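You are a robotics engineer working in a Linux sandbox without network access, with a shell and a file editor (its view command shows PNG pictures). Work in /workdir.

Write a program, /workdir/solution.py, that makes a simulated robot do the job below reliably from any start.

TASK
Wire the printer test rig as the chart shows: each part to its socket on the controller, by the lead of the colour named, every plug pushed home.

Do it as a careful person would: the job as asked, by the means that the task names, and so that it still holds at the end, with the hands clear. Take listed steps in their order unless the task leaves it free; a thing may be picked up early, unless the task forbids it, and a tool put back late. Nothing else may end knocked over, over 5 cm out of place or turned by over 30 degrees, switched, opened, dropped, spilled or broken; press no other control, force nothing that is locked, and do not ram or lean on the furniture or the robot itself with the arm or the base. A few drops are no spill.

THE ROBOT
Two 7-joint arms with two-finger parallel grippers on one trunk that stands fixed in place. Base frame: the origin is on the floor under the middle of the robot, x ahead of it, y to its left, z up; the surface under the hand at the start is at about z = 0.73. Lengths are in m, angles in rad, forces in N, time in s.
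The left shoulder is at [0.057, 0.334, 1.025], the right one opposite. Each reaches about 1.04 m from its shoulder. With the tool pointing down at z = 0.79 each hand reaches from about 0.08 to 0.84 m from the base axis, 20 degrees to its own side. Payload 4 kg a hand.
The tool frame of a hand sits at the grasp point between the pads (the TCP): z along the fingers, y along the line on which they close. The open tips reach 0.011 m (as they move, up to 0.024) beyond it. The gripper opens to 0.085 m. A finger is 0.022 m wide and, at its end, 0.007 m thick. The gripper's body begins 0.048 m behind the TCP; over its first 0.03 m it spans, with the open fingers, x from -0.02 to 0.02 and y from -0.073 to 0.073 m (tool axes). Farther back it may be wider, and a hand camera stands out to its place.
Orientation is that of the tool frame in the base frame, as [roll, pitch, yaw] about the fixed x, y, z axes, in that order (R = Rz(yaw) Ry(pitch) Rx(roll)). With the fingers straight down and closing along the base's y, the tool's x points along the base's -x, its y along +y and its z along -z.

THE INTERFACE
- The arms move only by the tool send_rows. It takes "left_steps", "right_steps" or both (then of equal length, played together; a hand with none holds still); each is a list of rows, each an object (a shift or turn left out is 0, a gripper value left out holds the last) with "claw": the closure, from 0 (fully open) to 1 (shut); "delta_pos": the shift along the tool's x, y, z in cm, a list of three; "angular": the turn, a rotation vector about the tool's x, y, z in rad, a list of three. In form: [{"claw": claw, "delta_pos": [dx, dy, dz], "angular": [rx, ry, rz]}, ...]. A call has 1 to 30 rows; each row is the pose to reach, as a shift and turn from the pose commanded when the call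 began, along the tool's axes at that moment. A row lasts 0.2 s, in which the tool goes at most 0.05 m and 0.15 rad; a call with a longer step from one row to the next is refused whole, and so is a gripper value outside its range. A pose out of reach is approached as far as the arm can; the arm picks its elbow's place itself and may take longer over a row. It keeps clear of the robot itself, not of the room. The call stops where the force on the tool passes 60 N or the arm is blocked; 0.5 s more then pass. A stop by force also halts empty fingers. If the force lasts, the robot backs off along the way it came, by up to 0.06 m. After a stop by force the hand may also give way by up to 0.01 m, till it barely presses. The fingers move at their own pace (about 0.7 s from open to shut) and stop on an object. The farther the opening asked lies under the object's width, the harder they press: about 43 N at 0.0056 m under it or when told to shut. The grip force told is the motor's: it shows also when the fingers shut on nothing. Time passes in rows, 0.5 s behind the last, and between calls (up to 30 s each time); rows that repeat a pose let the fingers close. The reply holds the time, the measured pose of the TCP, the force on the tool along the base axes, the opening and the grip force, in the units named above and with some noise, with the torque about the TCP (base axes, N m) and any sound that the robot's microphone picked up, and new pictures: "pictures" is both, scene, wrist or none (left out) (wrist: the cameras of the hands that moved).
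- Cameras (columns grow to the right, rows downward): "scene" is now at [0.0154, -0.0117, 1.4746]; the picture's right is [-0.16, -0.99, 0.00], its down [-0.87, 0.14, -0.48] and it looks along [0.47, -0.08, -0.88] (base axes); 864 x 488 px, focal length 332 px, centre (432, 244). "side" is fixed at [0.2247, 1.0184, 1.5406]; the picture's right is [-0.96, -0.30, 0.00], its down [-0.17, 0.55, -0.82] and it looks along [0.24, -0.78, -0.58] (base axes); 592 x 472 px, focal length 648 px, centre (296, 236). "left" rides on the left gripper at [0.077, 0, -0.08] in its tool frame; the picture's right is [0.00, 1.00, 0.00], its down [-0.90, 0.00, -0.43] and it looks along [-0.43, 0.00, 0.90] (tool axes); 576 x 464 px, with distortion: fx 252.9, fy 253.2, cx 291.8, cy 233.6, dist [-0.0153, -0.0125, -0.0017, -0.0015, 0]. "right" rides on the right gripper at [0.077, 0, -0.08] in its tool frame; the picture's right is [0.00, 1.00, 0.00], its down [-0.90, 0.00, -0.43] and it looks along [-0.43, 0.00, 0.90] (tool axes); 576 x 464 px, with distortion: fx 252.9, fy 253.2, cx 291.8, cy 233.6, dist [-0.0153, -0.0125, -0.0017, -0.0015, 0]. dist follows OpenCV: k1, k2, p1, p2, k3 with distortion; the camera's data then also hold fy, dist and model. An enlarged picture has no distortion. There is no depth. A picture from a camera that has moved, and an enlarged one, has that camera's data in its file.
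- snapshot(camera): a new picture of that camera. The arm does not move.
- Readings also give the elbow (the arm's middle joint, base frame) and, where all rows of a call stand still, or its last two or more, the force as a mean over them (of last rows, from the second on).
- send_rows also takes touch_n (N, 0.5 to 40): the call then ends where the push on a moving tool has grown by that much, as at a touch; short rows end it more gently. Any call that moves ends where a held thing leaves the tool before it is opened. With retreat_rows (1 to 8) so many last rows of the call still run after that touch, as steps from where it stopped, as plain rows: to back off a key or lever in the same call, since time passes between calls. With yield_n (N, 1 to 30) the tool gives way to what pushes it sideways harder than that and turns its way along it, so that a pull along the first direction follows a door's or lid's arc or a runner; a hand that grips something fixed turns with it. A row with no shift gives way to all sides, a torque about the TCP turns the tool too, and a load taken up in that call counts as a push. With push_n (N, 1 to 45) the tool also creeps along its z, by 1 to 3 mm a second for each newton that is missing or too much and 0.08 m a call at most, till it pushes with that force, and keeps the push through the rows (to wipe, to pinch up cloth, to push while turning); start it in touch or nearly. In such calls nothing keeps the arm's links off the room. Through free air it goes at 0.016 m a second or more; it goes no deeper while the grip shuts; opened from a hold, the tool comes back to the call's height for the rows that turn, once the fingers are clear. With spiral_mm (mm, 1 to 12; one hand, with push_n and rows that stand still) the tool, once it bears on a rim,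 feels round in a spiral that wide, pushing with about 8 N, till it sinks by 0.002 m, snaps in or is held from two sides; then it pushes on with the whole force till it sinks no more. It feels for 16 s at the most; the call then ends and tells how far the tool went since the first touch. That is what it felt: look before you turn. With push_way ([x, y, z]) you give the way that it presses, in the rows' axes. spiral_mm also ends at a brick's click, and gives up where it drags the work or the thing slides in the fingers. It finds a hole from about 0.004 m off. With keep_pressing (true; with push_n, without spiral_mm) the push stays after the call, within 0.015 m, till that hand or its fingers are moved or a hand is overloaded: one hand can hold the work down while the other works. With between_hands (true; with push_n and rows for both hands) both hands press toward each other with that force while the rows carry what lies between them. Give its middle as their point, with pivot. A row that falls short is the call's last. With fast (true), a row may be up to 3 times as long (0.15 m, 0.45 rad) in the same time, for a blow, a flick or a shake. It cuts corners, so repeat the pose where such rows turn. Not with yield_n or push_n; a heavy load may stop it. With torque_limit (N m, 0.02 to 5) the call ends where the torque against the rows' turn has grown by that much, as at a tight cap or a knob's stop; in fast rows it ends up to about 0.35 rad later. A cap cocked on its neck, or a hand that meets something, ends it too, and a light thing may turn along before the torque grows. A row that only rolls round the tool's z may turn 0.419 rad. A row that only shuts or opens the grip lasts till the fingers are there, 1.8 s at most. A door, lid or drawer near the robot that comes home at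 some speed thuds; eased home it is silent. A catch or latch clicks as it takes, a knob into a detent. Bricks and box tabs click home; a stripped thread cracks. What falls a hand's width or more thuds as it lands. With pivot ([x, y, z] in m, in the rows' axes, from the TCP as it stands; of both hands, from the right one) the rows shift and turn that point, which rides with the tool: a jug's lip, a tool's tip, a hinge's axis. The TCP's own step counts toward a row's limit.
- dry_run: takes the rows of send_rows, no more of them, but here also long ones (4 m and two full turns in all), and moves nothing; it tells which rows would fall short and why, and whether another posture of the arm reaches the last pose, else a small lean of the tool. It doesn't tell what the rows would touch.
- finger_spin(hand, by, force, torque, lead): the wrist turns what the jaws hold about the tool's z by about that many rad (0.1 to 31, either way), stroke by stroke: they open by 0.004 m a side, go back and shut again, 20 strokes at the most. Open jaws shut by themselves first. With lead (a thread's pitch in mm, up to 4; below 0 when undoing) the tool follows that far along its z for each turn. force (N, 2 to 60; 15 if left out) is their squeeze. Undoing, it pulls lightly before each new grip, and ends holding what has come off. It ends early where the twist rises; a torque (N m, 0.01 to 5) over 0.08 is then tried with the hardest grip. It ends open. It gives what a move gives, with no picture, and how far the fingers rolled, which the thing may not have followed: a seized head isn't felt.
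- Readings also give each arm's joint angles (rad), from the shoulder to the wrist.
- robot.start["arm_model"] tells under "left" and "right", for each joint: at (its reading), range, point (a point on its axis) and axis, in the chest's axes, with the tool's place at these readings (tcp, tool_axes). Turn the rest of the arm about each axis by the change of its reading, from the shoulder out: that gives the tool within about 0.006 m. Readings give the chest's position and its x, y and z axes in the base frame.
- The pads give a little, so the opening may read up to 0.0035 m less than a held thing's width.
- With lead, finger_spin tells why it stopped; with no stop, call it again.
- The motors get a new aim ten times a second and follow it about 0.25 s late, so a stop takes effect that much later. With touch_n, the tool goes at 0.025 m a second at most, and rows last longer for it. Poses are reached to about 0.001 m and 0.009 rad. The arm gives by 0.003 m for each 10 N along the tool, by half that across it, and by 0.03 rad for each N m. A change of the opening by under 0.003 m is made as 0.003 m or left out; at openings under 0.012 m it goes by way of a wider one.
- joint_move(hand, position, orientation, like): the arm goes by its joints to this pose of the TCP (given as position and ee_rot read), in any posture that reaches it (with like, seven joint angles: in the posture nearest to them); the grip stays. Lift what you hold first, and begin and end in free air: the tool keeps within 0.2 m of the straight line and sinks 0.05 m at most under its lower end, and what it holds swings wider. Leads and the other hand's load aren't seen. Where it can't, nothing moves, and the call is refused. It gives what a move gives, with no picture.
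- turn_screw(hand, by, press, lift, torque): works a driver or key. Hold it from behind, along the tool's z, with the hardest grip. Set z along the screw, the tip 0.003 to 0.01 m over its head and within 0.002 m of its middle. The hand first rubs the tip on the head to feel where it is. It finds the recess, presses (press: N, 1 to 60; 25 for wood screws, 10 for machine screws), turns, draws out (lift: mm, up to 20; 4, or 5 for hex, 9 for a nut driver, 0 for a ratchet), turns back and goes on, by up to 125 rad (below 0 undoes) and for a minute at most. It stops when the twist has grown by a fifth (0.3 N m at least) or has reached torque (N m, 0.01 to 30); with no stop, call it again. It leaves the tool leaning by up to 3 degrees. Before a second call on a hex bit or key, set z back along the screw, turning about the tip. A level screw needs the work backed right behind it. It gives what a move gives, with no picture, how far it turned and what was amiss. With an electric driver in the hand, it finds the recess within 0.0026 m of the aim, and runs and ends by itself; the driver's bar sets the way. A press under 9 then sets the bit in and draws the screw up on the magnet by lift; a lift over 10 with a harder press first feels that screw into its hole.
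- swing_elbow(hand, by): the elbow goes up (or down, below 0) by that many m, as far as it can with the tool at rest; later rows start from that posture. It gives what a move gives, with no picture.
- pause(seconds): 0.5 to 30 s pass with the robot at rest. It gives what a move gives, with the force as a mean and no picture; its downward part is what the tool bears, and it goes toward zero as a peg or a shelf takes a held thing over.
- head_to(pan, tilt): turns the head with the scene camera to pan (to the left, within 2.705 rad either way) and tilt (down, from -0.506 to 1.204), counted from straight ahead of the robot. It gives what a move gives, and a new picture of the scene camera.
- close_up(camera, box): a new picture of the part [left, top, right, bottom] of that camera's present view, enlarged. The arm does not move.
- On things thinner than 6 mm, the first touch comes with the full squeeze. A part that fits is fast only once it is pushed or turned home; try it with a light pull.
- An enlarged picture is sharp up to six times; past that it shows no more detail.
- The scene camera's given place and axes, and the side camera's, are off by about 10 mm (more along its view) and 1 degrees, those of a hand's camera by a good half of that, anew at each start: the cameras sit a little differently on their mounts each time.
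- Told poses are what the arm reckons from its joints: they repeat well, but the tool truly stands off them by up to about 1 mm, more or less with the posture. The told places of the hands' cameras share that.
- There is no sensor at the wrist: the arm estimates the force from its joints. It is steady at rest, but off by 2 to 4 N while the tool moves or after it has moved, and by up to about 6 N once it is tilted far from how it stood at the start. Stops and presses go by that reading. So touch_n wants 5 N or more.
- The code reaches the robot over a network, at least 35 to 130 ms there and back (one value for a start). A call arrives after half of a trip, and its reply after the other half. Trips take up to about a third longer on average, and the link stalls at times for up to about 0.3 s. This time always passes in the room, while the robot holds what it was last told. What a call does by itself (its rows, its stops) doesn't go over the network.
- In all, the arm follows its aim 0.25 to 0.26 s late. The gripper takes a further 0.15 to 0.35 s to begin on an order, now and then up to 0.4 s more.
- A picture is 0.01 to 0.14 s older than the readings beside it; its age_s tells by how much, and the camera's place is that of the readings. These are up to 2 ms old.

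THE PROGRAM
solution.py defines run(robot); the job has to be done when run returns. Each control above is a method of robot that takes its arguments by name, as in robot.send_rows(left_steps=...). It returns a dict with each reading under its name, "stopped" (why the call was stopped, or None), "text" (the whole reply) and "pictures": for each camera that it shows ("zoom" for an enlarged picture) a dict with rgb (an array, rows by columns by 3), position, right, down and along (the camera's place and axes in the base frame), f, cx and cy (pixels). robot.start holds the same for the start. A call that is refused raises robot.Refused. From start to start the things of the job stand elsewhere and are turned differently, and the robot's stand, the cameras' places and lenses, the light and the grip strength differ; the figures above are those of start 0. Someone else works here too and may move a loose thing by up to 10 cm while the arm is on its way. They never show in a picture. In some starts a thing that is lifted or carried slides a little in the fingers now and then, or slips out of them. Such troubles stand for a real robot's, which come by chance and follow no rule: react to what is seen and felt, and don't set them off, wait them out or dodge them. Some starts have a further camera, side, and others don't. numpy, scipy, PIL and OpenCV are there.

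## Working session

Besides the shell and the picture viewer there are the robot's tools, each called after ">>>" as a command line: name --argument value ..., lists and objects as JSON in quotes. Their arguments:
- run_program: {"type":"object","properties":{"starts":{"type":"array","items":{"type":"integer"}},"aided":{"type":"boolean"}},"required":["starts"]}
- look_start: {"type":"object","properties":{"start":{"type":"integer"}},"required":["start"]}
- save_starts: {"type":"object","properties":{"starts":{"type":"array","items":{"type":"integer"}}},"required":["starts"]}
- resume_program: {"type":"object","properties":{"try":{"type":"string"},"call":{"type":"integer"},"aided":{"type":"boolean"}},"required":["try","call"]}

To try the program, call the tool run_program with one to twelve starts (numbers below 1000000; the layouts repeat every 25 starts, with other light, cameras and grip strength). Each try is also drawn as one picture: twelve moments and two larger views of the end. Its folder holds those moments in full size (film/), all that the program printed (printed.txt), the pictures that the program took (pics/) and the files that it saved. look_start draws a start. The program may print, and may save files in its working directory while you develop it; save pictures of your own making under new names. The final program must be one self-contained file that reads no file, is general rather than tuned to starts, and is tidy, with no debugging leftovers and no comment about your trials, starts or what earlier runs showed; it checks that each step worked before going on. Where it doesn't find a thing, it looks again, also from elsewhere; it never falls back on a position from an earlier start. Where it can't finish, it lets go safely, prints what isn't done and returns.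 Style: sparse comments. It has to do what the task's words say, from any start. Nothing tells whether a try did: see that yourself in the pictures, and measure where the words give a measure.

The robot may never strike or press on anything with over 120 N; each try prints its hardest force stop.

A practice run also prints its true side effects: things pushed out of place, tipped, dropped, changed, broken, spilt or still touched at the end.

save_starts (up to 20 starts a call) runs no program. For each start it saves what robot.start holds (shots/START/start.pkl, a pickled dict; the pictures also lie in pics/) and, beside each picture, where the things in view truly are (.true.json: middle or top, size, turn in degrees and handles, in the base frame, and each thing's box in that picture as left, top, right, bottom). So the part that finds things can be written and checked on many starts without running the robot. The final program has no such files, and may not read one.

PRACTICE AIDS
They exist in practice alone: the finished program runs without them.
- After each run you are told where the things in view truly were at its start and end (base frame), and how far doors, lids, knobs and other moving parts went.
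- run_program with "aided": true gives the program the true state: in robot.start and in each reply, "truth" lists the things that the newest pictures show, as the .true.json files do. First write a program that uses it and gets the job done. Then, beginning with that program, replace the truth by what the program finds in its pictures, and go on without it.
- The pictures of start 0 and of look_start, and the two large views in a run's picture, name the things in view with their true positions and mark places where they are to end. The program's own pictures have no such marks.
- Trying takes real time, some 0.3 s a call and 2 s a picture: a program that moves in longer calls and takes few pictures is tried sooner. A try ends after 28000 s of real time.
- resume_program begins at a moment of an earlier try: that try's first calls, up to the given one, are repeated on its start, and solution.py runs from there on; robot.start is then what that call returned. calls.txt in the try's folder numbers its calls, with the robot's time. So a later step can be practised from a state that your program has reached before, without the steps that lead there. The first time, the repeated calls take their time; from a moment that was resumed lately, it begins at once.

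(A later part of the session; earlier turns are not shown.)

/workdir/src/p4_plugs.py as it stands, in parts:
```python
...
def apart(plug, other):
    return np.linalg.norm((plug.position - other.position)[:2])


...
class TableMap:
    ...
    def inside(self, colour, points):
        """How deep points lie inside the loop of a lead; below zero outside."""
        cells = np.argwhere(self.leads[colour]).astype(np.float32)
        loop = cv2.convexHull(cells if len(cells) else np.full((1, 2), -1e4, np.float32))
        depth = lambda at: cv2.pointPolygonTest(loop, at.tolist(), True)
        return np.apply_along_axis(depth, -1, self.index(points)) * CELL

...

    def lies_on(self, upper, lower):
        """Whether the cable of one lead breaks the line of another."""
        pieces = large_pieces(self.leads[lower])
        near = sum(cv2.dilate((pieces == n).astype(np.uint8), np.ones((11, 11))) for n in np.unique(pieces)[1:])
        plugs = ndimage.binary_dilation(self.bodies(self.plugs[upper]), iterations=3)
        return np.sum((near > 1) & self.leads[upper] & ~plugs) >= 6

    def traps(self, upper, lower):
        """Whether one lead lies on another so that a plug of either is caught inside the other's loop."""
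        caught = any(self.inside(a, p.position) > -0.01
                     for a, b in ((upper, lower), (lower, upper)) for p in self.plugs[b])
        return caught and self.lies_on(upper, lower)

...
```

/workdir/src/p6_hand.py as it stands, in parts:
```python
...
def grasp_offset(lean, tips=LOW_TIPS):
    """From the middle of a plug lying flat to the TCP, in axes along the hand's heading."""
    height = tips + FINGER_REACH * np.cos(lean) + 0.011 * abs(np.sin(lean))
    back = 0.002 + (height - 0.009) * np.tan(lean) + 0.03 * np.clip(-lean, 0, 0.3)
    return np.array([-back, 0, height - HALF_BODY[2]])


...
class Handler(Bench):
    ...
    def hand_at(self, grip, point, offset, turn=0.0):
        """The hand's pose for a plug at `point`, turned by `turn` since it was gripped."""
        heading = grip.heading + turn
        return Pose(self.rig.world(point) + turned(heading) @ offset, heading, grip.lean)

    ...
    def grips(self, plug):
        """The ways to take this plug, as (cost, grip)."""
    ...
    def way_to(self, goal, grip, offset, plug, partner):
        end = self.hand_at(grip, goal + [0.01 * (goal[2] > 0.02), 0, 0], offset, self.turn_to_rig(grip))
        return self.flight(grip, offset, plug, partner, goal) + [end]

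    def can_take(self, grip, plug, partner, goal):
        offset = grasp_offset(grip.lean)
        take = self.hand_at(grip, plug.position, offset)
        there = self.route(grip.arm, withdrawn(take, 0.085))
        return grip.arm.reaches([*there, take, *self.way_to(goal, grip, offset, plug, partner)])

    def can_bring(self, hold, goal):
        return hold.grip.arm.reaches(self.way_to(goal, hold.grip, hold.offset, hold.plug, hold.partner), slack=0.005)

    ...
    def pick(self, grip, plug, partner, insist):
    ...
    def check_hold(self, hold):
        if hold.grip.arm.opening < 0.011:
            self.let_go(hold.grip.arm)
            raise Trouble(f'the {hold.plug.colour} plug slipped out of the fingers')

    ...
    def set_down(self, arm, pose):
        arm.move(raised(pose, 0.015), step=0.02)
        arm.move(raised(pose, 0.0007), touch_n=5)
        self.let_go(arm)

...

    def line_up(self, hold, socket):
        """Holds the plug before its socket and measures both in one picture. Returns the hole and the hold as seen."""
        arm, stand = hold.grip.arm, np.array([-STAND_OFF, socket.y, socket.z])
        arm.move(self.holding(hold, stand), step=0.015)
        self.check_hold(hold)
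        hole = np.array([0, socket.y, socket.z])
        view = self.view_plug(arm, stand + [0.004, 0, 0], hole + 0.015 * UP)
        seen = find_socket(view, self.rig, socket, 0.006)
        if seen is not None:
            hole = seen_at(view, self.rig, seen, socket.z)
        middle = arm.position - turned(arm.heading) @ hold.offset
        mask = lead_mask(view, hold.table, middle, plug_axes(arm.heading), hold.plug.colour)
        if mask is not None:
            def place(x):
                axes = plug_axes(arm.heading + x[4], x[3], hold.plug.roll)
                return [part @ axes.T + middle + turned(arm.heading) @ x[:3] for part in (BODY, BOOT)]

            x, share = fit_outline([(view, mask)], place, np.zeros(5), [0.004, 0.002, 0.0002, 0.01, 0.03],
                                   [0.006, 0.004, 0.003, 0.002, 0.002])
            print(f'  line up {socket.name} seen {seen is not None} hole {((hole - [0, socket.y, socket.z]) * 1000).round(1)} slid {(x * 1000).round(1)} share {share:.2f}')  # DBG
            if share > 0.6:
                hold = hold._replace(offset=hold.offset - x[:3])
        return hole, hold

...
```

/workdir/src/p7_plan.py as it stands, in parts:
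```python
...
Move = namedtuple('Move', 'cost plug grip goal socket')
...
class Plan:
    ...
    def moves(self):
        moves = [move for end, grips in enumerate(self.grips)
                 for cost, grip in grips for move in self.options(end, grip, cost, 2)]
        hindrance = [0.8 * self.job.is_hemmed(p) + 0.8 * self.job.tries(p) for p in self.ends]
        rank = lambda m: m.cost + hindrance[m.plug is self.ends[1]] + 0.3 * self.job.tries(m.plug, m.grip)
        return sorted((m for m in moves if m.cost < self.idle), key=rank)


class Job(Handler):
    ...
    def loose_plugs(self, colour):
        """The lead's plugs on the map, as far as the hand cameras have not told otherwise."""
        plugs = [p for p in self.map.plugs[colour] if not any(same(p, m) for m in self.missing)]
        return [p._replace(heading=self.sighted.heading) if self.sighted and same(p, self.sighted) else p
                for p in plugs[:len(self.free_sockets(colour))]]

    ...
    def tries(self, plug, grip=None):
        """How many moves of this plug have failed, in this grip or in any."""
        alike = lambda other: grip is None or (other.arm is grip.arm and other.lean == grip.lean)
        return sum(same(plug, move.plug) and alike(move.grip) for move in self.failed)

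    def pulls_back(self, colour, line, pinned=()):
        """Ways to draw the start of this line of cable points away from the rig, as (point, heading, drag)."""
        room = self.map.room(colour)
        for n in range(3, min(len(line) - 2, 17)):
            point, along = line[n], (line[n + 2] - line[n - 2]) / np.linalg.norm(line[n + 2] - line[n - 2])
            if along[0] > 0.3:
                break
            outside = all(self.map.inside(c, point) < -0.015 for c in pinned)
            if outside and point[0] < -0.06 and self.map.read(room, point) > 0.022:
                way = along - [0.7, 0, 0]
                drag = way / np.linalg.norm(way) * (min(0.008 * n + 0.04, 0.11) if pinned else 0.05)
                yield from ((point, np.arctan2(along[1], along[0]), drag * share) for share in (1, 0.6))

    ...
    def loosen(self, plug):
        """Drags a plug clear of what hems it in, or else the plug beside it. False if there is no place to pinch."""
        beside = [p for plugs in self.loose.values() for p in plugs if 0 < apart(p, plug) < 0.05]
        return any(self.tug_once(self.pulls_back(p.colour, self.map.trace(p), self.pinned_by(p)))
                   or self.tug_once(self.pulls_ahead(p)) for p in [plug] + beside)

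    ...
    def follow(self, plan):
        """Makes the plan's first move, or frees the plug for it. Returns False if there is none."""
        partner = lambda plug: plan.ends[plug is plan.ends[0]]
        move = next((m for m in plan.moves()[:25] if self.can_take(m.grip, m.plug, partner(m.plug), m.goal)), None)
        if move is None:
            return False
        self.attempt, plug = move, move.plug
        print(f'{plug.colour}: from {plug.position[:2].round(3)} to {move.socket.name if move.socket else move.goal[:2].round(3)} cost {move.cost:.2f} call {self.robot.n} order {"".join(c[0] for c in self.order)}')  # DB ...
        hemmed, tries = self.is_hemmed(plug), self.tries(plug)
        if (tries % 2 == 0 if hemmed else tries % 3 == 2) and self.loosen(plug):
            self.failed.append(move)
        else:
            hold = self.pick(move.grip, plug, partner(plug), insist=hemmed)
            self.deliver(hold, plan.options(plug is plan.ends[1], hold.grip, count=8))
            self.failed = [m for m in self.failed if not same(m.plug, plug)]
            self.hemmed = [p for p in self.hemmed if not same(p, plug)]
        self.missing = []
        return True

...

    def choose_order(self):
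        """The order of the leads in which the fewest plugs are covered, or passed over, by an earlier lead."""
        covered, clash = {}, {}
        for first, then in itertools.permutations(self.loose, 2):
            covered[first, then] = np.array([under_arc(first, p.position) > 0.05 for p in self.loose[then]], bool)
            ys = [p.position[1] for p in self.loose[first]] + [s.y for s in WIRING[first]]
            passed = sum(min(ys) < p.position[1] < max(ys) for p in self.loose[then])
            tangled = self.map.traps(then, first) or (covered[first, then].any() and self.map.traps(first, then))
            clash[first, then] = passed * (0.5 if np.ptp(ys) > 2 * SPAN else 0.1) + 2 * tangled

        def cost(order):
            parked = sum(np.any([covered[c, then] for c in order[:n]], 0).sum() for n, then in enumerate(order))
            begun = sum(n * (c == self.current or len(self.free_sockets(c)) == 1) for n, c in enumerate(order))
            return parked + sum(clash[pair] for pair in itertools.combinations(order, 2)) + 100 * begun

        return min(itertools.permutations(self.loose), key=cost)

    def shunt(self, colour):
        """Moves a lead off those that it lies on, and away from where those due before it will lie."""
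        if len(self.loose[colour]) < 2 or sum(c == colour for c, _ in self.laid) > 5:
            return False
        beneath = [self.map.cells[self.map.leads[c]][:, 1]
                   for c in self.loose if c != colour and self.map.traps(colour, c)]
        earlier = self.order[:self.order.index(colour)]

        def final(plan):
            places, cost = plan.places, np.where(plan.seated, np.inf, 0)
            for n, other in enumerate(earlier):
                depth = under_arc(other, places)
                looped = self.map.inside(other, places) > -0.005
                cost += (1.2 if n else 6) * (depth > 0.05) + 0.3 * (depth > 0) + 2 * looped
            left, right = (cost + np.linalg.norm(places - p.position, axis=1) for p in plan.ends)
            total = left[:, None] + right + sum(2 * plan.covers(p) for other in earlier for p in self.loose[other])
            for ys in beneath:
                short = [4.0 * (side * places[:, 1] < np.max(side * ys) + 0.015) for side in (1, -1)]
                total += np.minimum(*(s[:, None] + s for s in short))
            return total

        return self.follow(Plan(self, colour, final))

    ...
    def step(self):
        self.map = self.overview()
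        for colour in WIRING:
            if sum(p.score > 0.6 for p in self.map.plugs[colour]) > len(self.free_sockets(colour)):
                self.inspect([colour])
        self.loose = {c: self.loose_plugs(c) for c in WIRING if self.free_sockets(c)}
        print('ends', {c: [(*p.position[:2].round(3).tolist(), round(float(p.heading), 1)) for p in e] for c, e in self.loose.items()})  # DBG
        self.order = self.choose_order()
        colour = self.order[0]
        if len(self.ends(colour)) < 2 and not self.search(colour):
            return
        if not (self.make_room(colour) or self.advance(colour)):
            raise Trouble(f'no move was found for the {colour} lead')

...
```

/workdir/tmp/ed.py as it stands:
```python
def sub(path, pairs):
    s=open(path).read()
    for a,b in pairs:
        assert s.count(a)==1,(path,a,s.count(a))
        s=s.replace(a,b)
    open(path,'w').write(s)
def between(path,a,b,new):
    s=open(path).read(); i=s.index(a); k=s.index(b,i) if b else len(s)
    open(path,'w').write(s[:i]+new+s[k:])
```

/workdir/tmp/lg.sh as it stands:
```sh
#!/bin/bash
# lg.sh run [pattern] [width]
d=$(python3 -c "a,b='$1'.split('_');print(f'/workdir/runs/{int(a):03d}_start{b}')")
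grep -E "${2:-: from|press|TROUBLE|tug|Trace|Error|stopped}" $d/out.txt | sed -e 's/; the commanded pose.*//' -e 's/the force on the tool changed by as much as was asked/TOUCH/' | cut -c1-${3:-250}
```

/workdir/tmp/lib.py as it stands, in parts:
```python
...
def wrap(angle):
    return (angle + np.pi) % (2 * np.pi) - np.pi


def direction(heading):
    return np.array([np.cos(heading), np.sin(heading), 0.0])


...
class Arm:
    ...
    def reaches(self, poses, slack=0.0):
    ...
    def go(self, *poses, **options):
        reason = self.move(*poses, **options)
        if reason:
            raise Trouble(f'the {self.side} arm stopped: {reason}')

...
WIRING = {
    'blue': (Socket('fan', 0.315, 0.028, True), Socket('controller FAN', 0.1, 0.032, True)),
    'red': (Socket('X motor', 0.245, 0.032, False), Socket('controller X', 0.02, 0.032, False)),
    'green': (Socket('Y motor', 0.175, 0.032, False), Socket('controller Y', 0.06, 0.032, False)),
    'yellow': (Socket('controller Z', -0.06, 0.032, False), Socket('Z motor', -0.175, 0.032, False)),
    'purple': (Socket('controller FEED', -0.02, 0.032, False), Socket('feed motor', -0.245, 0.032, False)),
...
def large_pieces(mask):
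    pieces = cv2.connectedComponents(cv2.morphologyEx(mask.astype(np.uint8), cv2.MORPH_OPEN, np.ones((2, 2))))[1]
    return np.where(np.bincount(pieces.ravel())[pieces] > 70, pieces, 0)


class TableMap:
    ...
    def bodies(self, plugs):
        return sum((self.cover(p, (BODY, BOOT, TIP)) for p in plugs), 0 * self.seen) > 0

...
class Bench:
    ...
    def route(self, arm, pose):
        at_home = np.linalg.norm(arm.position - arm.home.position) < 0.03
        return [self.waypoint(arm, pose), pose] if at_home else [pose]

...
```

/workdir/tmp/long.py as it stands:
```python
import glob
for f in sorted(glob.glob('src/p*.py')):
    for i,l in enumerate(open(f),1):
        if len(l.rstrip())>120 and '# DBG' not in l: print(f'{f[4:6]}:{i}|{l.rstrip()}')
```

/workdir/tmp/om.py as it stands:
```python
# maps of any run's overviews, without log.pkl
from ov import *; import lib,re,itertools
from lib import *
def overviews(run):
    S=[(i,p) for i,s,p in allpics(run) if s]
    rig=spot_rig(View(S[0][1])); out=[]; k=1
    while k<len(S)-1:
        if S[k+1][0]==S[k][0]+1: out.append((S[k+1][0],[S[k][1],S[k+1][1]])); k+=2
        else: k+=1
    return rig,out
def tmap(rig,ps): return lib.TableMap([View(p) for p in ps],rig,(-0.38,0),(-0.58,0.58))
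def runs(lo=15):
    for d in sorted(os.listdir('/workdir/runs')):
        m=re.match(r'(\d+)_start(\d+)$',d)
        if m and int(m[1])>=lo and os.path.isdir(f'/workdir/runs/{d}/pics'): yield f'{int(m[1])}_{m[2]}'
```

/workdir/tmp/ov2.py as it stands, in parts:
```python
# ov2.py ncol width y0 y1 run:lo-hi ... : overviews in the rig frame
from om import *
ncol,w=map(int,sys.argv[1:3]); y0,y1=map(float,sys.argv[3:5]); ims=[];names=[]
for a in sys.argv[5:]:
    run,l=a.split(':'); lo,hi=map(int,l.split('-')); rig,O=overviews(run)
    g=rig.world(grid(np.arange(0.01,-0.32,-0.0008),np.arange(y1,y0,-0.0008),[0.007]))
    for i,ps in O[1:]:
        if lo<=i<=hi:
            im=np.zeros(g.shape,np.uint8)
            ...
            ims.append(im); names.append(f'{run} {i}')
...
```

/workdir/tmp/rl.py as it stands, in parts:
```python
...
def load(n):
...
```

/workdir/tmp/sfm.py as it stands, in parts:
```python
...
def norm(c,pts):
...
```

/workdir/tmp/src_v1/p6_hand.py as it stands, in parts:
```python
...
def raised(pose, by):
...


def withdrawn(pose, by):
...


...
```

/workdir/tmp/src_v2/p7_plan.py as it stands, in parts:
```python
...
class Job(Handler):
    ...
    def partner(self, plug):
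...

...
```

View /workdir/tmp/a.png

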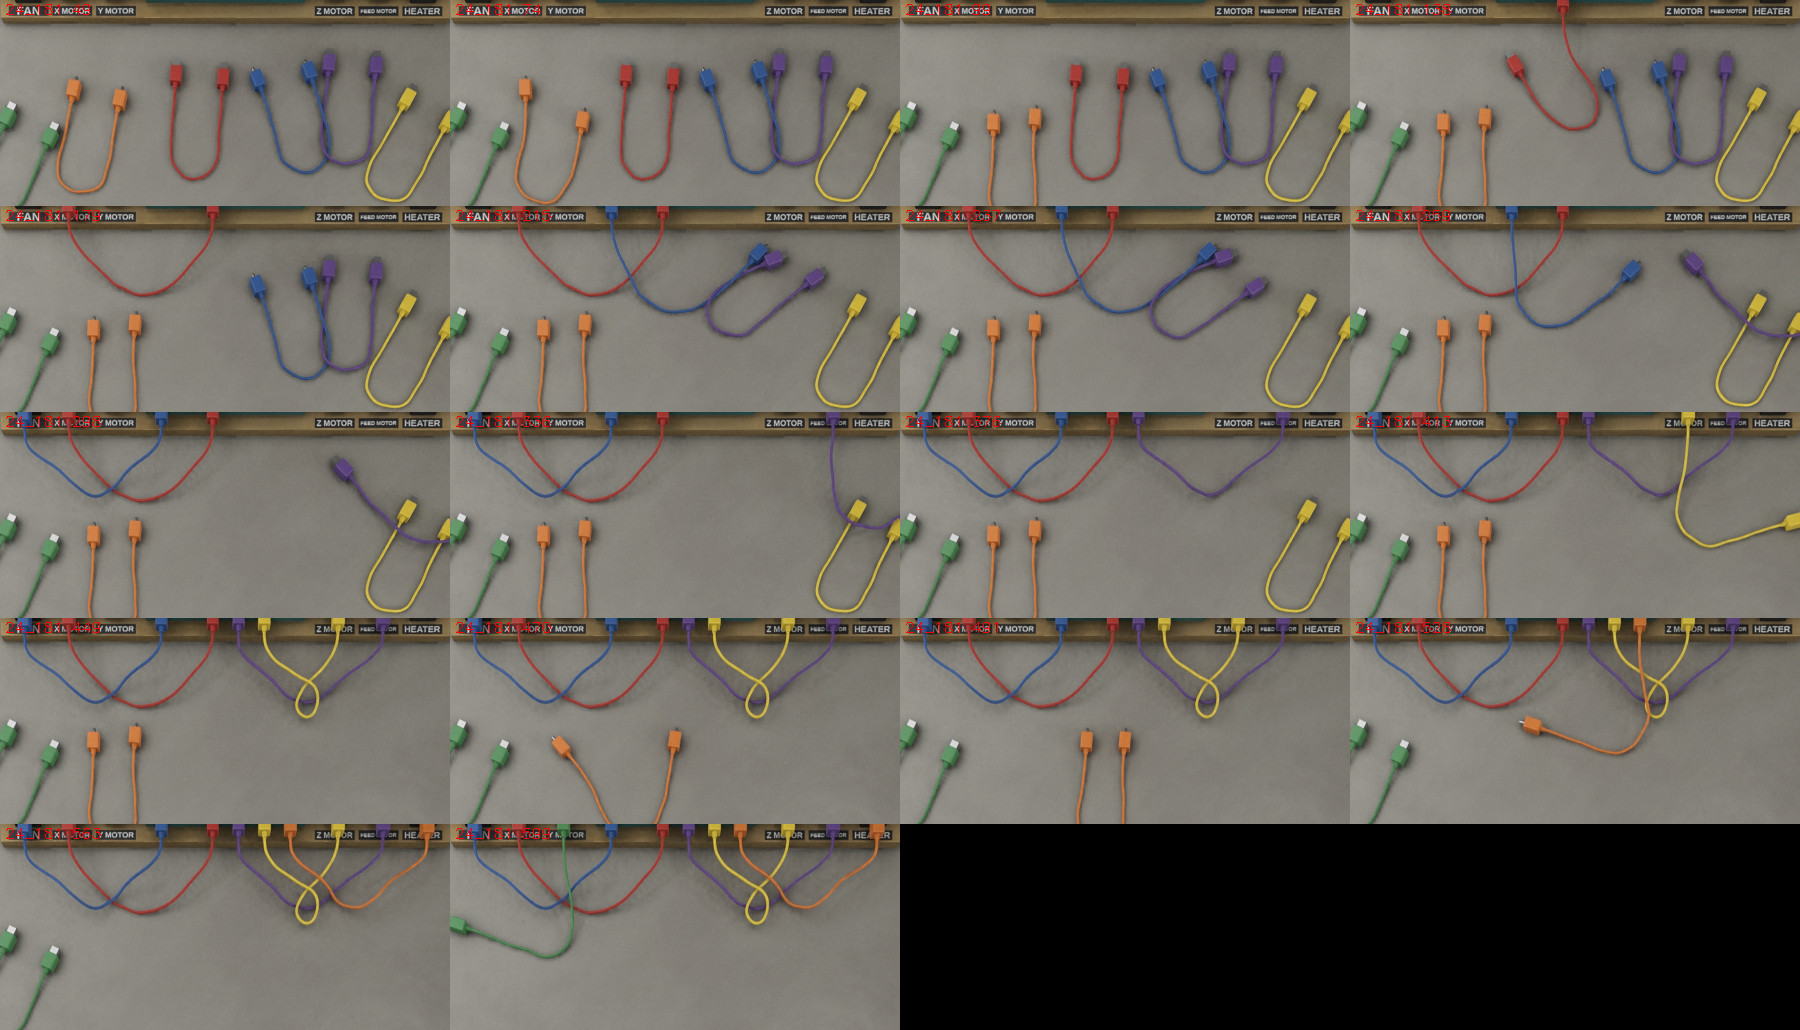

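```bash
cd /workdir/tmp; bash lg.sh 24_326 ': from|TROUBLE|tug' 120; bash lg.sh 23_101 ': from|TROUBLE|tug' 120 | head -12; cat > q7.py <<'E'
from om import *
def cross(m,upper,lower,k):
    pieces = large_pieces(m.leads[lower])
    near = sum(cv2.dilate((pieces == n).astype(np.uint8), np.ones((k, k))) for n in np.unique(pieces)[1:])
    plugs = ndimage.binary_dilation(m.bodies(m.plugs[upper]), iterations=3)
    return int(np.sum((near > 1) & m.leads[upper] & ~plugs))
for run in sorted(runs(),key=lambda r:int(r.split('_')[1])%25):
    try: rig,O=overviews(run); m=tmap(rig,O[0][1])
    except Exception as e: continue
    o=[(a[0]+'>'+b[0],[cross(m,a,b,k) for k in (11,15,19,23)]) for a,b in itertools.permutations(WIRING,2)]
    o=[f'{n}{c}' for n,c in o if c[-1]]
    if o: print('L',int(run.split('_')[1])%25,run,*o)
E
python3 q7.py;  python3 ov2.py 4 450 -0.45 0.3 24_326:0-420
```

```text
orange: from [-0.075  0.172] to [-0.19  0.18] cost 3.42 call 43 order rgbpyo
orange: from [-0.118  0.241] to [-0.21  0.27] cost 1.82 call 63 order rgbpyo
red: from [-0.095  0.045] to controller X cost 2.90 call 83 order rbpyog
red: from [-0.137  0.108] to X motor cost 1.34 call 118 order rbpyog
green: from [-0.096  0.347] to [-0.09  0.39] cost 2.37 call 155 order bpyog
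green: from [-0.141  0.286] to [-0.15  0.33] cost 1.26 call 175 order bpyog
blue: from [-0.098 -0.045] to controller FAN cost 3.90 call 195 order bpyog
blue: from [-0.115 -0.107] to [-0.09 -0.03] cost 6.85 call 230 order bpyog
blue: from [-0.085 -0.03 ] to fan cost 1.94 call 250 order bpyog
purple: from [-0.074 -0.268] to feed motor cost 2.43 call 285 order pyog
purple: from [-0.086 -0.191] to controller FEED cost 1.07 call 323 order pyog
yellow: from [-0.174 -0.215] to Z motor cost 2.75 call 363 order yog
yellow: from [-0.128 -0.286] to controller Z cost 1.36 call 402 order yog
orange: from [-0.181  0.172] to [-0.17  0.03] cost 8.93 call 440 order og
orange: from [-0.206  0.246] to [-0.17   0.105] cost 7.21 call 460 order og
orange: from [-0.174  0.031] to [-0.19  -0.135] cost 5.71 call 480 order og
orange: from [-0.188 -0.134] to controller HEAT cost 4.13 call 500 order og
orange: from [-0.176  0.052] to [-0.13  0.  ] cost 7.42 call 537 order og
orange: from [-0.125  0.003] to heater cost 1.83 call 557 order og
green: from [-0.147  0.327] to Y motor cost 2.72 call 597 order g
green: from [-0.093  0.366] to controller Y cost 1.27 call 633 order g
orange: from [-0.074  0.173] to [-0.19  0.18] cost 3.50 call 43 order rgbpyo
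orange: from [-0.115  0.246] to [-0.21  0.27] cost 1.83 call 63 order rgbpyo
  tug [-0.158  0.259  0.007] 2.8 [-0.049  0.01   0.   ] 0.0 [0.     0.0002 0.006 ]
TROUBLE a cable was not gripped call 71 
orange: from [-0.183  0.177] to [-0.21   0.165] cost 2.99 call 75 order rgbpyo
red: from [-0.094  0.045] to controller X cost 2.90 call 95 order rgbpyo
red: from [-0.137  0.108] to X motor cost 1.34 call 135 order rgbpyo
green: from [-0.14   0.288] to Y motor cost 2.63 call 170 order gbpyo
green: from [-0.081  0.333] to controller Y cost 1.26 call 207 order gbpyo
orange: from [-0.151  0.236] to [-0.17   0.285] cost 1.32 call 245 order bpyo
blue: from [-0.098 -0.045] to controller FAN cost 3.90 call 265 order bpyo
blue: from [-0.116 -0.107] to [-0.09 -0.03] cost 6.85 call 300 order bpyo
L 1 15_1 r>b[63, 138, 216, 293] p>y[152, 244, 323, 398]
L 1 16_1 r>b[63, 138, 216, 293] p>y[155, 249, 327, 403]
L 1 17_1 r>b[64, 136, 211, 287] p>y[154, 241, 321, 397]
L 1 18_1 r>b[63, 138, 216, 293] p>y[152, 245, 324, 399]
L 1 19_1 r>b[63, 138, 215, 291] p>y[156, 250, 327, 403]
L 1 23_101 r>b[69, 145, 220, 293] p>y[156, 252, 335, 409]
L 1 24_326 r>b[61, 135, 213, 286] p>y[169, 266, 346, 422]
L 3 19_3 b>r[37, 55, 72, 93] r>b[6, 35, 63, 87]
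L 3 20_28 b>r[34, 52, 70, 90] r>b[8, 38, 65, 85]
L 3 23_128 b>r[26, 43, 59, 78] r>b[2, 28, 57, 77]
L 3 24_378 b>r[32, 52, 71, 91] r>b[8, 36, 63, 83]
L 4 19_4 o>r[72, 103, 133, 164]
L 4 20_29 o>r[96, 163, 211, 262]
L 4 20_54 o>r[98, 169, 218, 266]
L 4 23_154 o>r[105, 160, 207, 255]
L 5 20_55 r>o[0, 0, 0, 5] p>b[55, 80, 98, 117]
L 5 21_55 p>b[55, 79, 95, 114]
L 5 24_430 r>o[0, 0, 0, 6] p>b[55, 89, 109, 129]
L 6 18_6 b>p[0, 25, 50, 74] p>b[49, 78, 108, 136]
L 6 20_31 b>p[0, 26, 50, 73] p>b[49, 78, 109, 138]
L 6 23_181 b>p[7, 33, 59, 82] p>b[50, 79, 110, 139]
L 6 24_181 b>p[26, 51, 74, 98] p>b[50, 77, 109, 138]
L 7 20_32 o>r[44, 63, 79, 94]
L 7 21_82 o>r[53, 87, 119, 147]
L 7 23_207 o>r[53, 86, 115, 141]
L 8 15_8 p>b[58, 82, 102, 122]
L 8 16_8 p>b[53, 78, 98, 118]
L 8 17_8 p>b[58, 82, 102, 122]
L 8 20_33 p>b[52, 76, 96, 116]
L 8 20_58 p>b[54, 82, 102, 122]
L 8 22_83 p>b[61, 81, 101, 121]
L 8 24_483 p>b[56, 77, 96, 114]
L 13 25_13 b>p[33, 57, 80, 105] p>b[32, 51, 71, 92]
L 14 25_14 g>o[28, 46, 65, 86]
L 16 25_16 p>b[55, 78, 98, 118]
L 17 25_17 o>r[27, 40, 51, 63]
```

View /workdir/tmp/a.png

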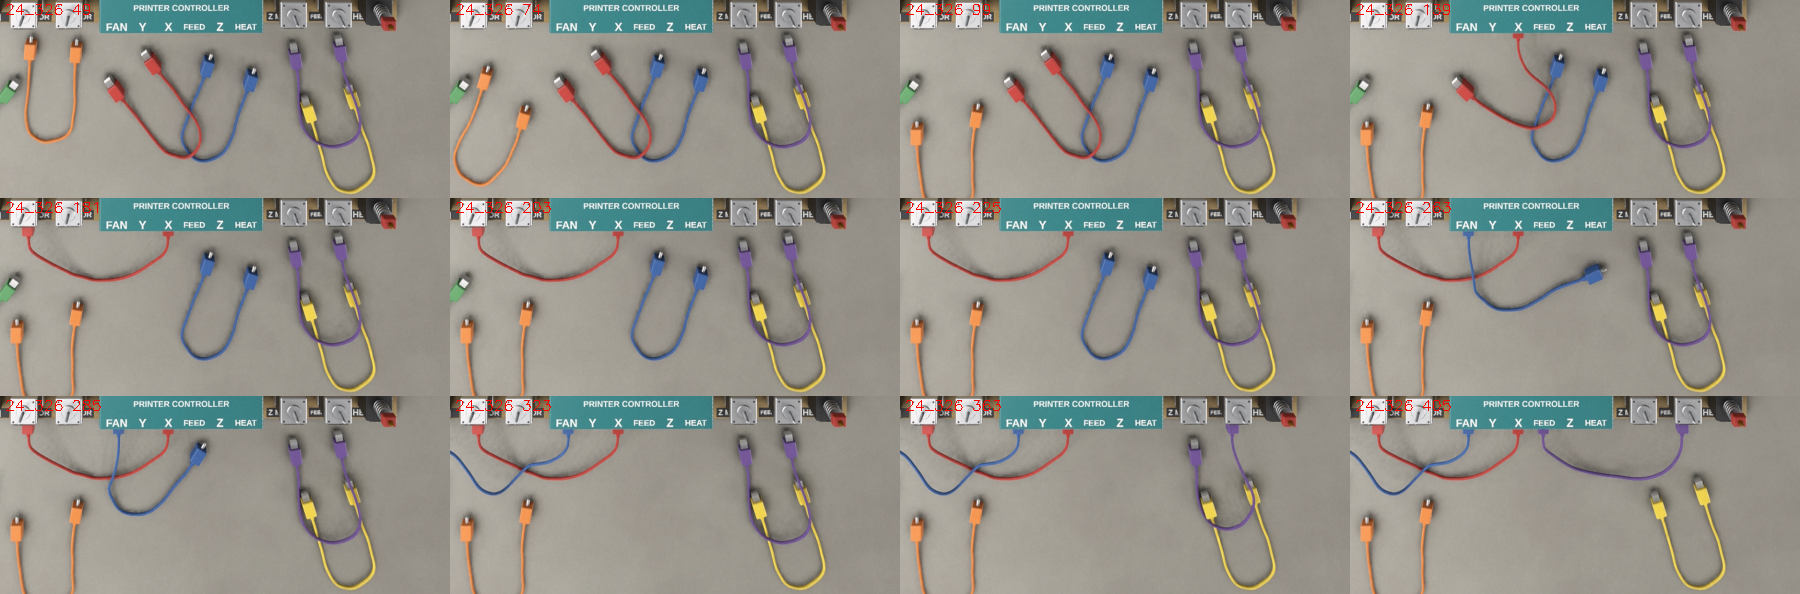

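```bash
cd /workdir/tmp; cp -r ../src src_run25; cat > x.py <<'E'
from ed import *
between('/workdir/src/p4_plugs.py', '    def lies_on(', '    def traps(', '''    def crossings(self, upper, lower):
        """The points at which the cable of one lead breaks the line of another."""
        pieces = large_pieces(self.leads[lower])
        near = sum(cv2.dilate((pieces == n).astype(np.uint8), np.ones((19, 19))) for n in np.unique(pieces)[1:])
        plugs = ndimage.binary_dilation(self.bodies(self.plugs[upper]), iterations=3)
        return self.cells[(near > 1) & self.leads[upper] & ~plugs]

    def lies_on(self, upper, lower):
        return len(self.crossings(upper, lower)) >= 15

''')
sub('/workdir/src/p6_hand.py', [('''    def line_up(self, hold, socket):
''', '''    def hop(self, grip, offset, start, end):
        """The way that lifts a plug only just over its neighbours, and lays it down as `end`."""
        turn = wrap(self.rig.heading + end.heading - grip.heading + np.pi * grip.reversed)
        down = self.hand_at(grip, end.position, offset, turn)
        return [raised(self.hand_at(grip, start.position, offset), 0.03), raised(down, 0.03), down]

    def line_up(self, hold, socket):
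''')])
sub('/workdir/src/p7_plan.py', [('''    def choose_order(self):
''', '''    def hook(self, *pair):
        """If two loops are hooked into each other, the plug that is uppermost at their first crossing.

        Returns it as it lies, and as it would lie in the middle of the other loop; else None.
        """
        both_ways = pair, pair[::-1]
        if not all(len(self.loose[a]) == 2 and self.map.lies_on(a, b) for a, b in both_ways):
            return None
        over = {a: self.map.crossings(a, b) for a, b in both_ways}
        nearest = lambda plug, colour: np.linalg.norm(over[colour] - plug.position, axis=1).min()
        free = [(p, b) for a, b in both_ways for p in self.loose[a] if nearest(p, a) < nearest(p, b)]
        plug, other = min(free, key=lambda f: nearest(f[0], f[0].colour), default=(None, None))
        if plug is None or self.map.inside(other, plug.position) > 0.005:
            return None
        x, y, _ = sum(direction(p.heading) for p in self.loose[other])
        heading, mouth = np.arctan2(y, x), np.mean([p.position for p in self.loose[other]], 0)
        spots = mouth + np.arange(-0.08, 0.08, 0.002)[:, None] * direction(heading)
        slack = np.linalg.norm(spots - over[other].mean(0), axis=1) - np.linalg.norm(plug.position - over[other].mean(0))
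        return plug, plug._replace(position=spots[np.argmin(np.abs(slack) + (spots[:, 0] > -0.055))], heading=heading)

    def unhook(self):
        """Lifts a hooked plug into the other loop, which then merely lies on top. Returns False if there is none."""
        for plug, laid in filter(None, (self.hook(*pair) for pair in itertools.combinations(self.loose, 2))):
            if self.tries(plug) > 5 or self.times_laid(plug.colour) > 5:
                continue
            for cost, grip in sorted(self.grips(plug), key=lambda pair: pair[0] + 0.3 * self.tries(plug, pair[1])):
                if self.can_take(grip, plug, self.hop(grip, grasp_offset(grip.lean), plug, laid)):
                    break
            else:
                continue
            self.attempt = Move(cost, plug, grip, laid.position, None)
            print(f'{plug.colour}: from {plug.position[:2].round(3)} hop to {laid.position[:2].round(3)} h {laid.heading:.2f} call {self.robot.n}')  # DBG
            if self.tries(plug) % 2 and self.loosen(plug):
                self.failed.append(self.attempt)
                return True
            hold = self.pick(grip, plug, max(self.loose[plug.colour], key=lambda p: apart(p, plug)), insist=True)
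            *way, down = self.hop(hold.grip, hold.offset, hold.plug, laid)
            grip.arm.go(*way, touch_n=10)
            self.check_hold(hold)
            self.set_down(grip.arm, down)
            self.laid.append((plug.colour, laid.position))
            return True
        return False

    def choose_order(self):
'''),
('''        if len(self.loose[colour]) < 2 or sum(c == colour for c, _ in self.laid) > 5:
''','''        if len(self.loose[colour]) < 2 or self.times_laid(colour) > 5:
'''),
('''    def pulls_back(self, colour, line, pinned=()):
''','''    def times_laid(self, colour):
        return sum(c == colour for c, _ in self.laid)

    def pulls_back(self, colour, line, pinned=()):
'''),
('''        move = next((m for m in plan.moves()[:25] if self.can_take(m.grip, m.plug, partner(m.plug), m.goal)), None)
''','''        way = lambda m: self.way_to(m.goal, m.grip, grasp_offset(m.grip.lean), m.plug, partner(m.plug))
        move = next((m for m in plan.moves()[:25] if self.can_take(m.grip, m.plug, way(m))), None)
'''),
('''        self.order = self.choose_order()
''','''        if self.unhook():
            return
        self.order = self.choose_order()
'''),
('''            return parked + sum(clash[pair] for pair in itertools.combinations(order, 2)) + 100 * begun
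''','''            balky = sum(n * (sum(m.plug.colour == c for m in self.failed) > 14) for n, c in enumerate(order))
            return parked + sum(clash[pair] for pair in itertools.combinations(order, 2)) + 100 * begun - 200 * balky
'''),
('''        """The order of the leads in which the fewest plugs are covered, or passed over, by an earlier lead."""
''','''        """The order of the leads in which the fewest plugs are covered, or passed over, by an earlier lead.

        A lead that is begun comes first, unless it keeps failing.
        """
''')])
between('/workdir/src/p6_hand.py','    def can_take(','    def can_bring(','''    def can_take(self, grip, plug, way):
        take = self.hand_at(grip, plug.position, grasp_offset(grip.lean))
        return grip.arm.reaches([*self.route(grip.arm, withdrawn(take, 0.085)), take, *way])

''')
E
python3 x.py; bash build.sh; python3 long.py; cat > q8.py <<'E'
from om import *
class Fake:
    start=load('24_181')[0][2]
for run in sorted(runs(19),key=lambda r:int(r.split('_')[1])%25):
    try: rig,O=overviews(run); m=tmap(rig,O[0][1])
    except Exception as e: continue
    j=Job(Fake); j.rig=rig; j.map=m; j.loose={c:j.loose_plugs(c) for c in WIRING}
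    for pair in itertools.combinations(WIRING,2):
        h=j.hook(*pair)
        if h: print(run,pair,h[0].colour,h[0].position.round(3),round(h[0].heading,2),'->',h[1].position.round(3),round(h[1].heading,2),[p.position[:2].round(3) for c in pair if c!=h[0].colour for p in j.loose[c]])
E
python3 q8.py
```

```text
19_3 ('blue', 'red') red [-0.132  0.039  0.007] -0.13 -> [-0.172 -0.028  0.007] -0.59 [array([-0.157, -0.084]), array([-0.12 , -0.017])]
20_28 ('blue', 'red') red [-0.125  0.038  0.007] -0.13 -> [-0.166 -0.028  0.007] -0.59 [array([-0.115, -0.017]), array([-0.15 , -0.084])]
23_128 ('blue', 'red') red [-0.129  0.04   0.007] -0.13 -> [-0.169 -0.026  0.007] -0.59 [array([-0.118, -0.015]), array([-0.153, -0.082])]
24_378 ('blue', 'red') red [-0.124  0.042  0.007] -0.13 -> [-0.164 -0.023  0.007] -0.65 [array([-0.114, -0.014]), array([-0.15 , -0.081])]
20_31 ('blue', 'purple') blue [-0.106 -0.135  0.007] 0.39 -> [-0.108 -0.204  0.007] -0.07 [array([-0.093, -0.168]), array([-0.096, -0.241])]
23_181 ('blue', 'purple') blue [-0.106 -0.134  0.007] 0.39 -> [-0.108 -0.203  0.007] -0.13 [array([-0.092, -0.167]), array([-0.096, -0.242])]
24_181 ('blue', 'purple') blue [-0.106 -0.134  0.007] 0.39 -> [-0.109 -0.202  0.007] -0.13 [array([-0.094, -0.166]), array([-0.096, -0.242])]
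25_13 ('blue', 'purple') purple [-0.081 -0.163  0.007] -0.26 -> [-0.096 -0.064  0.007] 0.26 [array([-0.093, -0.024]), array([-0.072, -0.096])]
```

>>> run_program --starts '[13,53,56]'

```text
start 13: the program ran to its end; ended at 974 s after 636 calls; force stops 0; side effects: none; picture: runs/026_start13/film.png
truly, at the start (base frame, m): blue test lead middle [0.515, -0.071, 0.735]; blue lead plug middle [0.597, -0.004, 0.737], turned -73.0 degrees; blue lead plug middle [0.618, -0.076, 0.737], turned -73.0 degrees; red test lead middle [0.474, 0.102, 0.733]; red lead plug middle [0.574, 0.141, 0.737], turned -90.0 degrees; red lead plug middle [0.574, 0.065, 0.737], turned -90.0 degrees; green test lead middle [0.501, 0.353, 0.733]; green lead plug middle [0.576, 0.429, 0.737], turned -65.0 degrees; green lead plug middle [0.608, 0.359, 0.737], turned -65.0 degrees; yellow test lead middle [0.502, -0.351, 0.733]; yellow lead plug middle [0.592, -0.294, 0.737], turned -79.0 degrees; yellow lead plug middle [0.607, -0.368, 0.737], turned -79.0 degrees; purple test lead middle [0.507, -0.159, 0.734]; purple lead plug middle [0.611, -0.144, 0.737], turned -103.0 degrees; purple lead plug middle [0.598, -0.217, 0.737], turned -100.0 degrees; orange test lead middle [0.467, 0.243, 0.733]
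truly, at the end (base frame, m): blue test lead middle [0.602, 0.228, 0.756]; blue lead plug middle [0.678, 0.12, 0.762], turned -91.0 degrees; blue lead plug middle [0.677, 0.335, 0.758], turned -90.0 degrees; red test lead middle [0.599, 0.152, 0.745]; red lead plug middle [0.68, 0.265, 0.762], turned -90.0 degrees; red lead plug middle [0.679, 0.04, 0.762], turned -91.0 degrees; green test lead middle [0.595, 0.133, 0.748]; green lead plug middle [0.679, 0.08, 0.762], turned -90.0 degrees; green lead plug middle [0.679, 0.194, 0.762], turned -89.0 degrees; yellow test lead middle [0.597, -0.099, 0.748]; yellow lead plug middle [0.679, -0.155, 0.762], turned -90.0 degrees; yellow lead plug middle [0.679, -0.04, 0.762], turned -89.0 degrees; purple test lead middle [0.599, -0.113, 0.745]; purple lead plug middle [0.679, -0.001, 0.762], turned -90.0 degrees; purple lead plug middle [0.679, -0.225, 0.762], turned -91.0 degrees; orange test lead middle [0.601, -0.188, 0.754]
seated 12 proud 0 setbacks 0 steps 18

start 53: the program ran to its end; ended at 1137 s after 712 calls; force stops 0; side effects: none; picture: runs/026_start53/film.png
truly, at the start (base frame, m): blue test lead middle [0.772, 0.075, 0.735]; blue lead plug middle [0.674, 0.096, 0.737], turned 55.0 degrees; blue lead plug middle [0.71, 0.163, 0.737], turned 56.0 degrees; red test lead middle [0.761, -0.012, 0.734]; red lead plug middle [0.645, -0.024, 0.737], turned 80.0 degrees; red lead plug middle [0.681, 0.04, 0.738], turned 85.0 degrees; green test lead middle [0.709, -0.34, 0.733]; green lead plug middle [0.603, -0.33, 0.737], turned 64.0 degrees; green lead plug middle [0.637, -0.261, 0.737], turned 64.0 degrees; yellow test lead middle [0.757, 0.428, 0.733]; yellow lead plug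 middle [0.651, 0.425, 0.737], turned 71.0 degrees; yellow lead plug middle [0.676, 0.497, 0.737], turned 71.0 degrees; purple test lead middle [0.836, 0.242, 0.733]; purple lead plug middle [0.733, 0.214, 0.737], turned 84.0 degrees; purple lead plug middle [0.74, 0.289, 0.737], turned 84.0 degrees; orange test lead middle [0.787, -0.164, 0.733]
truly, at the end (base frame, m): blue test lead middle [0.647, -0.128, 0.755]; blue lead plug middle [0.572, -0.02, 0.762], turned 89.0 degrees; blue lead plug middle [0.573, -0.235, 0.758], turned 90.0 degrees; red test lead middle [0.651, -0.052, 0.745]; red lead plug middle [0.571, -0.165, 0.762], turned 90.0 degrees; red lead plug middle [0.571, 0.06, 0.762], turned 89.0 degrees; green test lead middle [0.656, -0.035, 0.749]; green lead plug middle [0.571, 0.02, 0.761], turned 90.0 degrees; green lead plug middle [0.571, -0.095, 0.762], turned 91.0 degrees; yellow test lead middle [0.654, 0.199, 0.748]; yellow lead plug middle [0.571, 0.255, 0.762], turned 89.0 degrees; yellow lead plug middle [0.571, 0.14, 0.762], turned 90.0 degrees; purple test lead middle [0.651, 0.213, 0.745]; purple lead plug middle [0.571, 0.1, 0.762], turned 90.0 degrees; purple lead plug middle [0.571, 0.325, 0.762], turned 89.0 degrees; orange test lead middle [0.648, 0.287, 0.757]
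seated 12 proud 0 setbacks 1 steps 22

start 56: the program ran to its end; ended at 1305 s after 830 calls; force stops 0; side effects: none; picture: runs/026_start56/film.png
truly, at the start (base frame, m): blue test lead middle [0.485, -0.153, 0.734]; blue lead plug middle [0.572, -0.082, 0.737], turned -68.0 degrees; blue lead plug middle [0.584, -0.165, 0.738], turned -71.0 degrees; red test lead middle [0.478, 0.018, 0.733]; red lead plug middle [0.581, 0.049, 0.737], turned -94.0 degrees; red lead plug middle [0.575, -0.027, 0.737], turned -94.0 degrees; green test lead middle [0.405, 0.328, 0.733]; green lead plug middle [0.512, 0.319, 0.737], turned -115.0 degrees; green lead plug middle [0.479, 0.25, 0.737], turned -115.0 degrees; yellow test lead middle [0.437, -0.31, 0.733]; yellow lead plug middle [0.542, -0.324, 0.737], turned -118.0 degrees; yellow lead plug middle [0.507, -0.391, 0.737], turned -118.0 degrees; purple test lead middle [0.497, -0.228, 0.734]; purple lead plug middle [0.598, -0.197, 0.737], turned -95.0 degrees; purple lead plug middle [0.595, -0.273, 0.737], turned -94.0 degrees; orange test lead middle [0.452, 0.197, 0.733]
truly, at the end (base frame, m): blue test lead middle [0.602, 0.177, 0.756]; blue lead plug middle [0.678, 0.07, 0.762], turned -90.0 degrees; blue lead plug middle [0.678, 0.285, 0.758], turned -90.0 degrees; red test lead middle [0.599, 0.102, 0.745]; red lead plug middle [0.68, 0.214, 0.762], turned -90.0 degrees; red lead plug middle [0.679, -0.01, 0.762], turned -90.0 degrees; green test lead middle [0.595, 0.083, 0.748]; green lead plug middle [0.679, 0.03, 0.762], turned -90.0 degrees; green lead plug middle [0.679, 0.144, 0.762], turned -90.0 degrees; yellow test lead middle [0.595, -0.154, 0.749]; yellow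 lead plug middle [0.679, -0.205, 0.762], turned -91.0 degrees; yellow lead plug middle [0.679, -0.09, 0.762], turned -90.0 degrees; purple test lead middle [0.606, -0.157, 0.751]; purple lead plug middle [0.679, -0.275, 0.762], turned -91.0 degrees; purple lead plug middle [0.679, -0.05, 0.762], turned -90.0 degrees; orange test lead middle [0.602, -0.239, 0.752]
seated 12 proud 0 setbacks 3 steps 30
```

```bash
cd /workdir/tmp; for r in 26_13 26_53 26_56; do echo $r; bash lg.sh $r ': from|TROUBLE|tug' 105; done; python3 ov2.py 5 380 -0.42 0.28 26_13:0-400 26_53:0-400
```

```text
26_13
purple: from [-0.081 -0.164] hop to [-0.096 -0.064] h 0.26 call 43
orange: from [-0.121  0.243] to [-0.19  0.24] cost 2.23 call 62 order rgbpyo
orange: from [-0.137  0.169] to [-0.19  0.18] cost 1.10 call 82 order rgbpyo
red: from [-0.118  0.045] to controller X cost 2.19 call 102 order rgbpyo
red: from [-0.107  0.122] to X motor cost 1.06 call 140 order rgbpyo
green: from [-0.083  0.339] to Y motor cost 2.40 call 176 order gbpyo
green: from [-0.112  0.38 ] to controller Y cost 1.33 call 211 order gbpyo
blue: from [-0.093 -0.024] to controller FAN cost 2.68 call 248 order bpyo
blue: from [-0.086 -0.102] to fan cost 1.60 call 283 order bpyo
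purple: from [-0.093 -0.235] to feed motor cost 2.27 call 321 order pyo
purple: from [-0.092 -0.076] to controller FEED cost 1.20 call 357 order pyo
yellow: from [-0.1   -0.314] to Z motor cost 2.71 call 395 order yo
yellow: from [-0.084 -0.365] to controller Z cost 1.33 call 433 order yo
orange: from [-0.19  0.18] to [-0.17  0.  ] cost 4.94 call 468 order o
orange: from [-0.184  0.206] to [-0.21  0.06] cost 3.62 call 488 order o
orange: from [-0.181  0.002] to controller HEAT cost 2.61 call 508 order o
orange: from [-0.181  0.073] to heater cost 1.87 call 542 order o
26_53
red: from [-0.124  0.039] hop to [-0.163 -0.026] h -0.65 call 43
blue: from [-0.148 -0.083] to [-0.09 -0.12] cost 5.53 call 62 order rbpyog
blue: from [-0.109 -0.011] to [-0.09 -0.06] cost 2.28 call 82 order rbpyog
orange: from [-0.122  0.245] to [-0.17   0.285] cost 2.54 call 102 order rbpyog
orange: from [-0.149  0.174] to [-0.19   0.195] cost 1.31 call 122 order rbpyog
red: from [-0.16  -0.032] to controller X cost 2.23 call 142 order rbpyog
red: from [-0.085  0.101] to X motor cost 1.06 call 181 order rbpyog
blue: from [-0.091 -0.061] to controller FAN cost 3.29 call 216 order bpyog
blue: from [-0.091 -0.092] to [-0.09 -0.03] cost 6.77 call 253 order bpyog
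blue: from [-0.085 -0.031] to fan cost 1.83 call 273 order bpyog
purple: from [-0.181 -0.208] to feed motor cost 2.32 call 306 order pyog
purple: from [-0.151 -0.131] to controller FEED cost 1.06 call 341 order pyog
yellow: from [-0.094 -0.344] to Z motor cost 2.37 call 378 order yog
yellow: from [-0.113 -0.382] to controller Z cost 1.26 call 419 order yog
orange: from [-0.189  0.195] to [-0.17   0.045] cost 7.39 call 457 order og
orange: from [-0.182  0.242] to [-0.17   0.105] cost 5.29 call 479 order og
orange: from [-0.171  0.045] to controller HEAT cost 3.90 call 499 order og
orange: from [-0.148  0.102] to heater cost 1.90 call 533 order og
TROUBLE the left arm stopped: out of reach call 573 
green: from [-0.079  0.342] to Y motor cost 2.84 call 577 order g
green: from [-0.059  0.367] to controller Y cost 1.26 call 614 order g
26_56
blue: from [-0.107 -0.135] hop to [-0.11  -0.203] h -0.13 call 43
orange: from [-0.151  0.168] to [-0.21  0.15] cost 2.23 call 62 order rgbpyo
orange: from [-0.135  0.239] to [-0.19  0.21] cost 1.41 call 82 order rgbpyo
red: from [-0.117  0.002] to controller X cost 2.52 call 102 order rgbpyo
red: from [-0.096  0.094] to X motor cost 1.06 call 138 order rgbpyo
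green: from [-0.211  0.28 ] to Y motor cost 2.88 call 173 order gbpyo
green: from [-0.152  0.348] to controller Y cost 1.32 call 210 order gbpyo
purple: from [-0.098 -0.243] to [-0.07  -0.315] cost 7.68 call 248 order bpyo
purple: from [-0.091 -0.173] to [-0.07  -0.255] cost 8.10 call 268 order bpyo
  tug [-0.182 -0.216  0.007] -2.77 [-0.049 -0.011  0.   ] 0.0023 [-0.0006 -0.0001 -0.0006]
purple: from [-0.14  -0.182] to [-0.07  -0.255] cost 8.17 call 281 order bpyo
  tug [-0.21  -0.214  0.007] -2.72 [-0.048 -0.012  0.   ] 0.003 [ 0.0001 -0.0002 -0.0003]
purple: from [-0.19  -0.183] to [-0.25  -0.255] cost 9.12 call 294 order bpyo
TROUBLE there is no room beside the purple plug call 298 
purple: from [-0.107 -0.312] to [-0.19  -0.435] cost 8.92 call 302 order bpyo
  tug [-0.184 -0.31   0.007] -3.07 [-0.05  -0.002  0.   ] 0.0019 [-0.001  -0.      0.0008]
purple: from [-0.19  -0.183] to [-0.25  -0.255] cost 8.54 call 315 order bpyo
  tug [-0.168 -0.17   0.007] 0.52 [0.035 0.02  0.   ] 0.0118 [-0.0005  0.0005 -0.0004]
purple: from [-0.155 -0.165] to [-0.25  -0.255] cost 8.86 call 329 order bpyo
blue: from [-0.121 -0.213] to [-0.13 -0.12] cost 3.55 call 349 order bpyo
blue: from [-0.125 -0.051] to controller FAN cost 2.51 call 369 order bpyo
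blue: from [-0.116 -0.107] to fan cost 1.79 call 406 order bpyo
purple: from [-0.248 -0.251] to feed motor cost 3.11 call 444 order pyo
TROUBLE there is no room beside the purple plug call 452 
purple: from [-0.248 -0.251] to feed motor cost 3.11 call 456 order pyo
  tug [-0.359 -0.284  0.007] -2.36 [-0.045 -0.022  0.   ] 0.003 [-0.0006  0.0002 -0.0002]
purple: from [-0.306 -0.244] to feed motor cost 4.05 call 471 order pyo
purple: from [-0.175 -0.335] to controller FEED cost 1.32 call 518 order pyo
  tug [-0.207 -0.248  0.007] 1.74 [-0.033  0.038  0.   ] 0.0023 [-0.0006  0.0003 -0.0005]
purple: from [-0.256 -0.275] to controller FEED cost 1.32 call 533 order pyo
TROUBLE there is no room beside the purple plug call 541 
purple: from [-0.256 -0.275] to controller FEED cost 1.32 call 545 order pyo
yellow: from [-0.164 -0.288] to Z motor cost 2.44 call 591 order yo
yellow: from [-0.171 -0.356] to controller Z cost 1.29 call 625 order yo
orange: from [-0.198  0.137] to [-0.19 -0.03] cost 4.68 call 663 order o
orange: from [-0.193  0.168] to [-0.21   0.045] cost 3.48 call 683 order o
orange: from [-0.195 -0.029] to controller HEAT cost 2.42 call 703 order o
orange: from [-0.183  0.056] to heater cost 1.86 call 739 order o
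```

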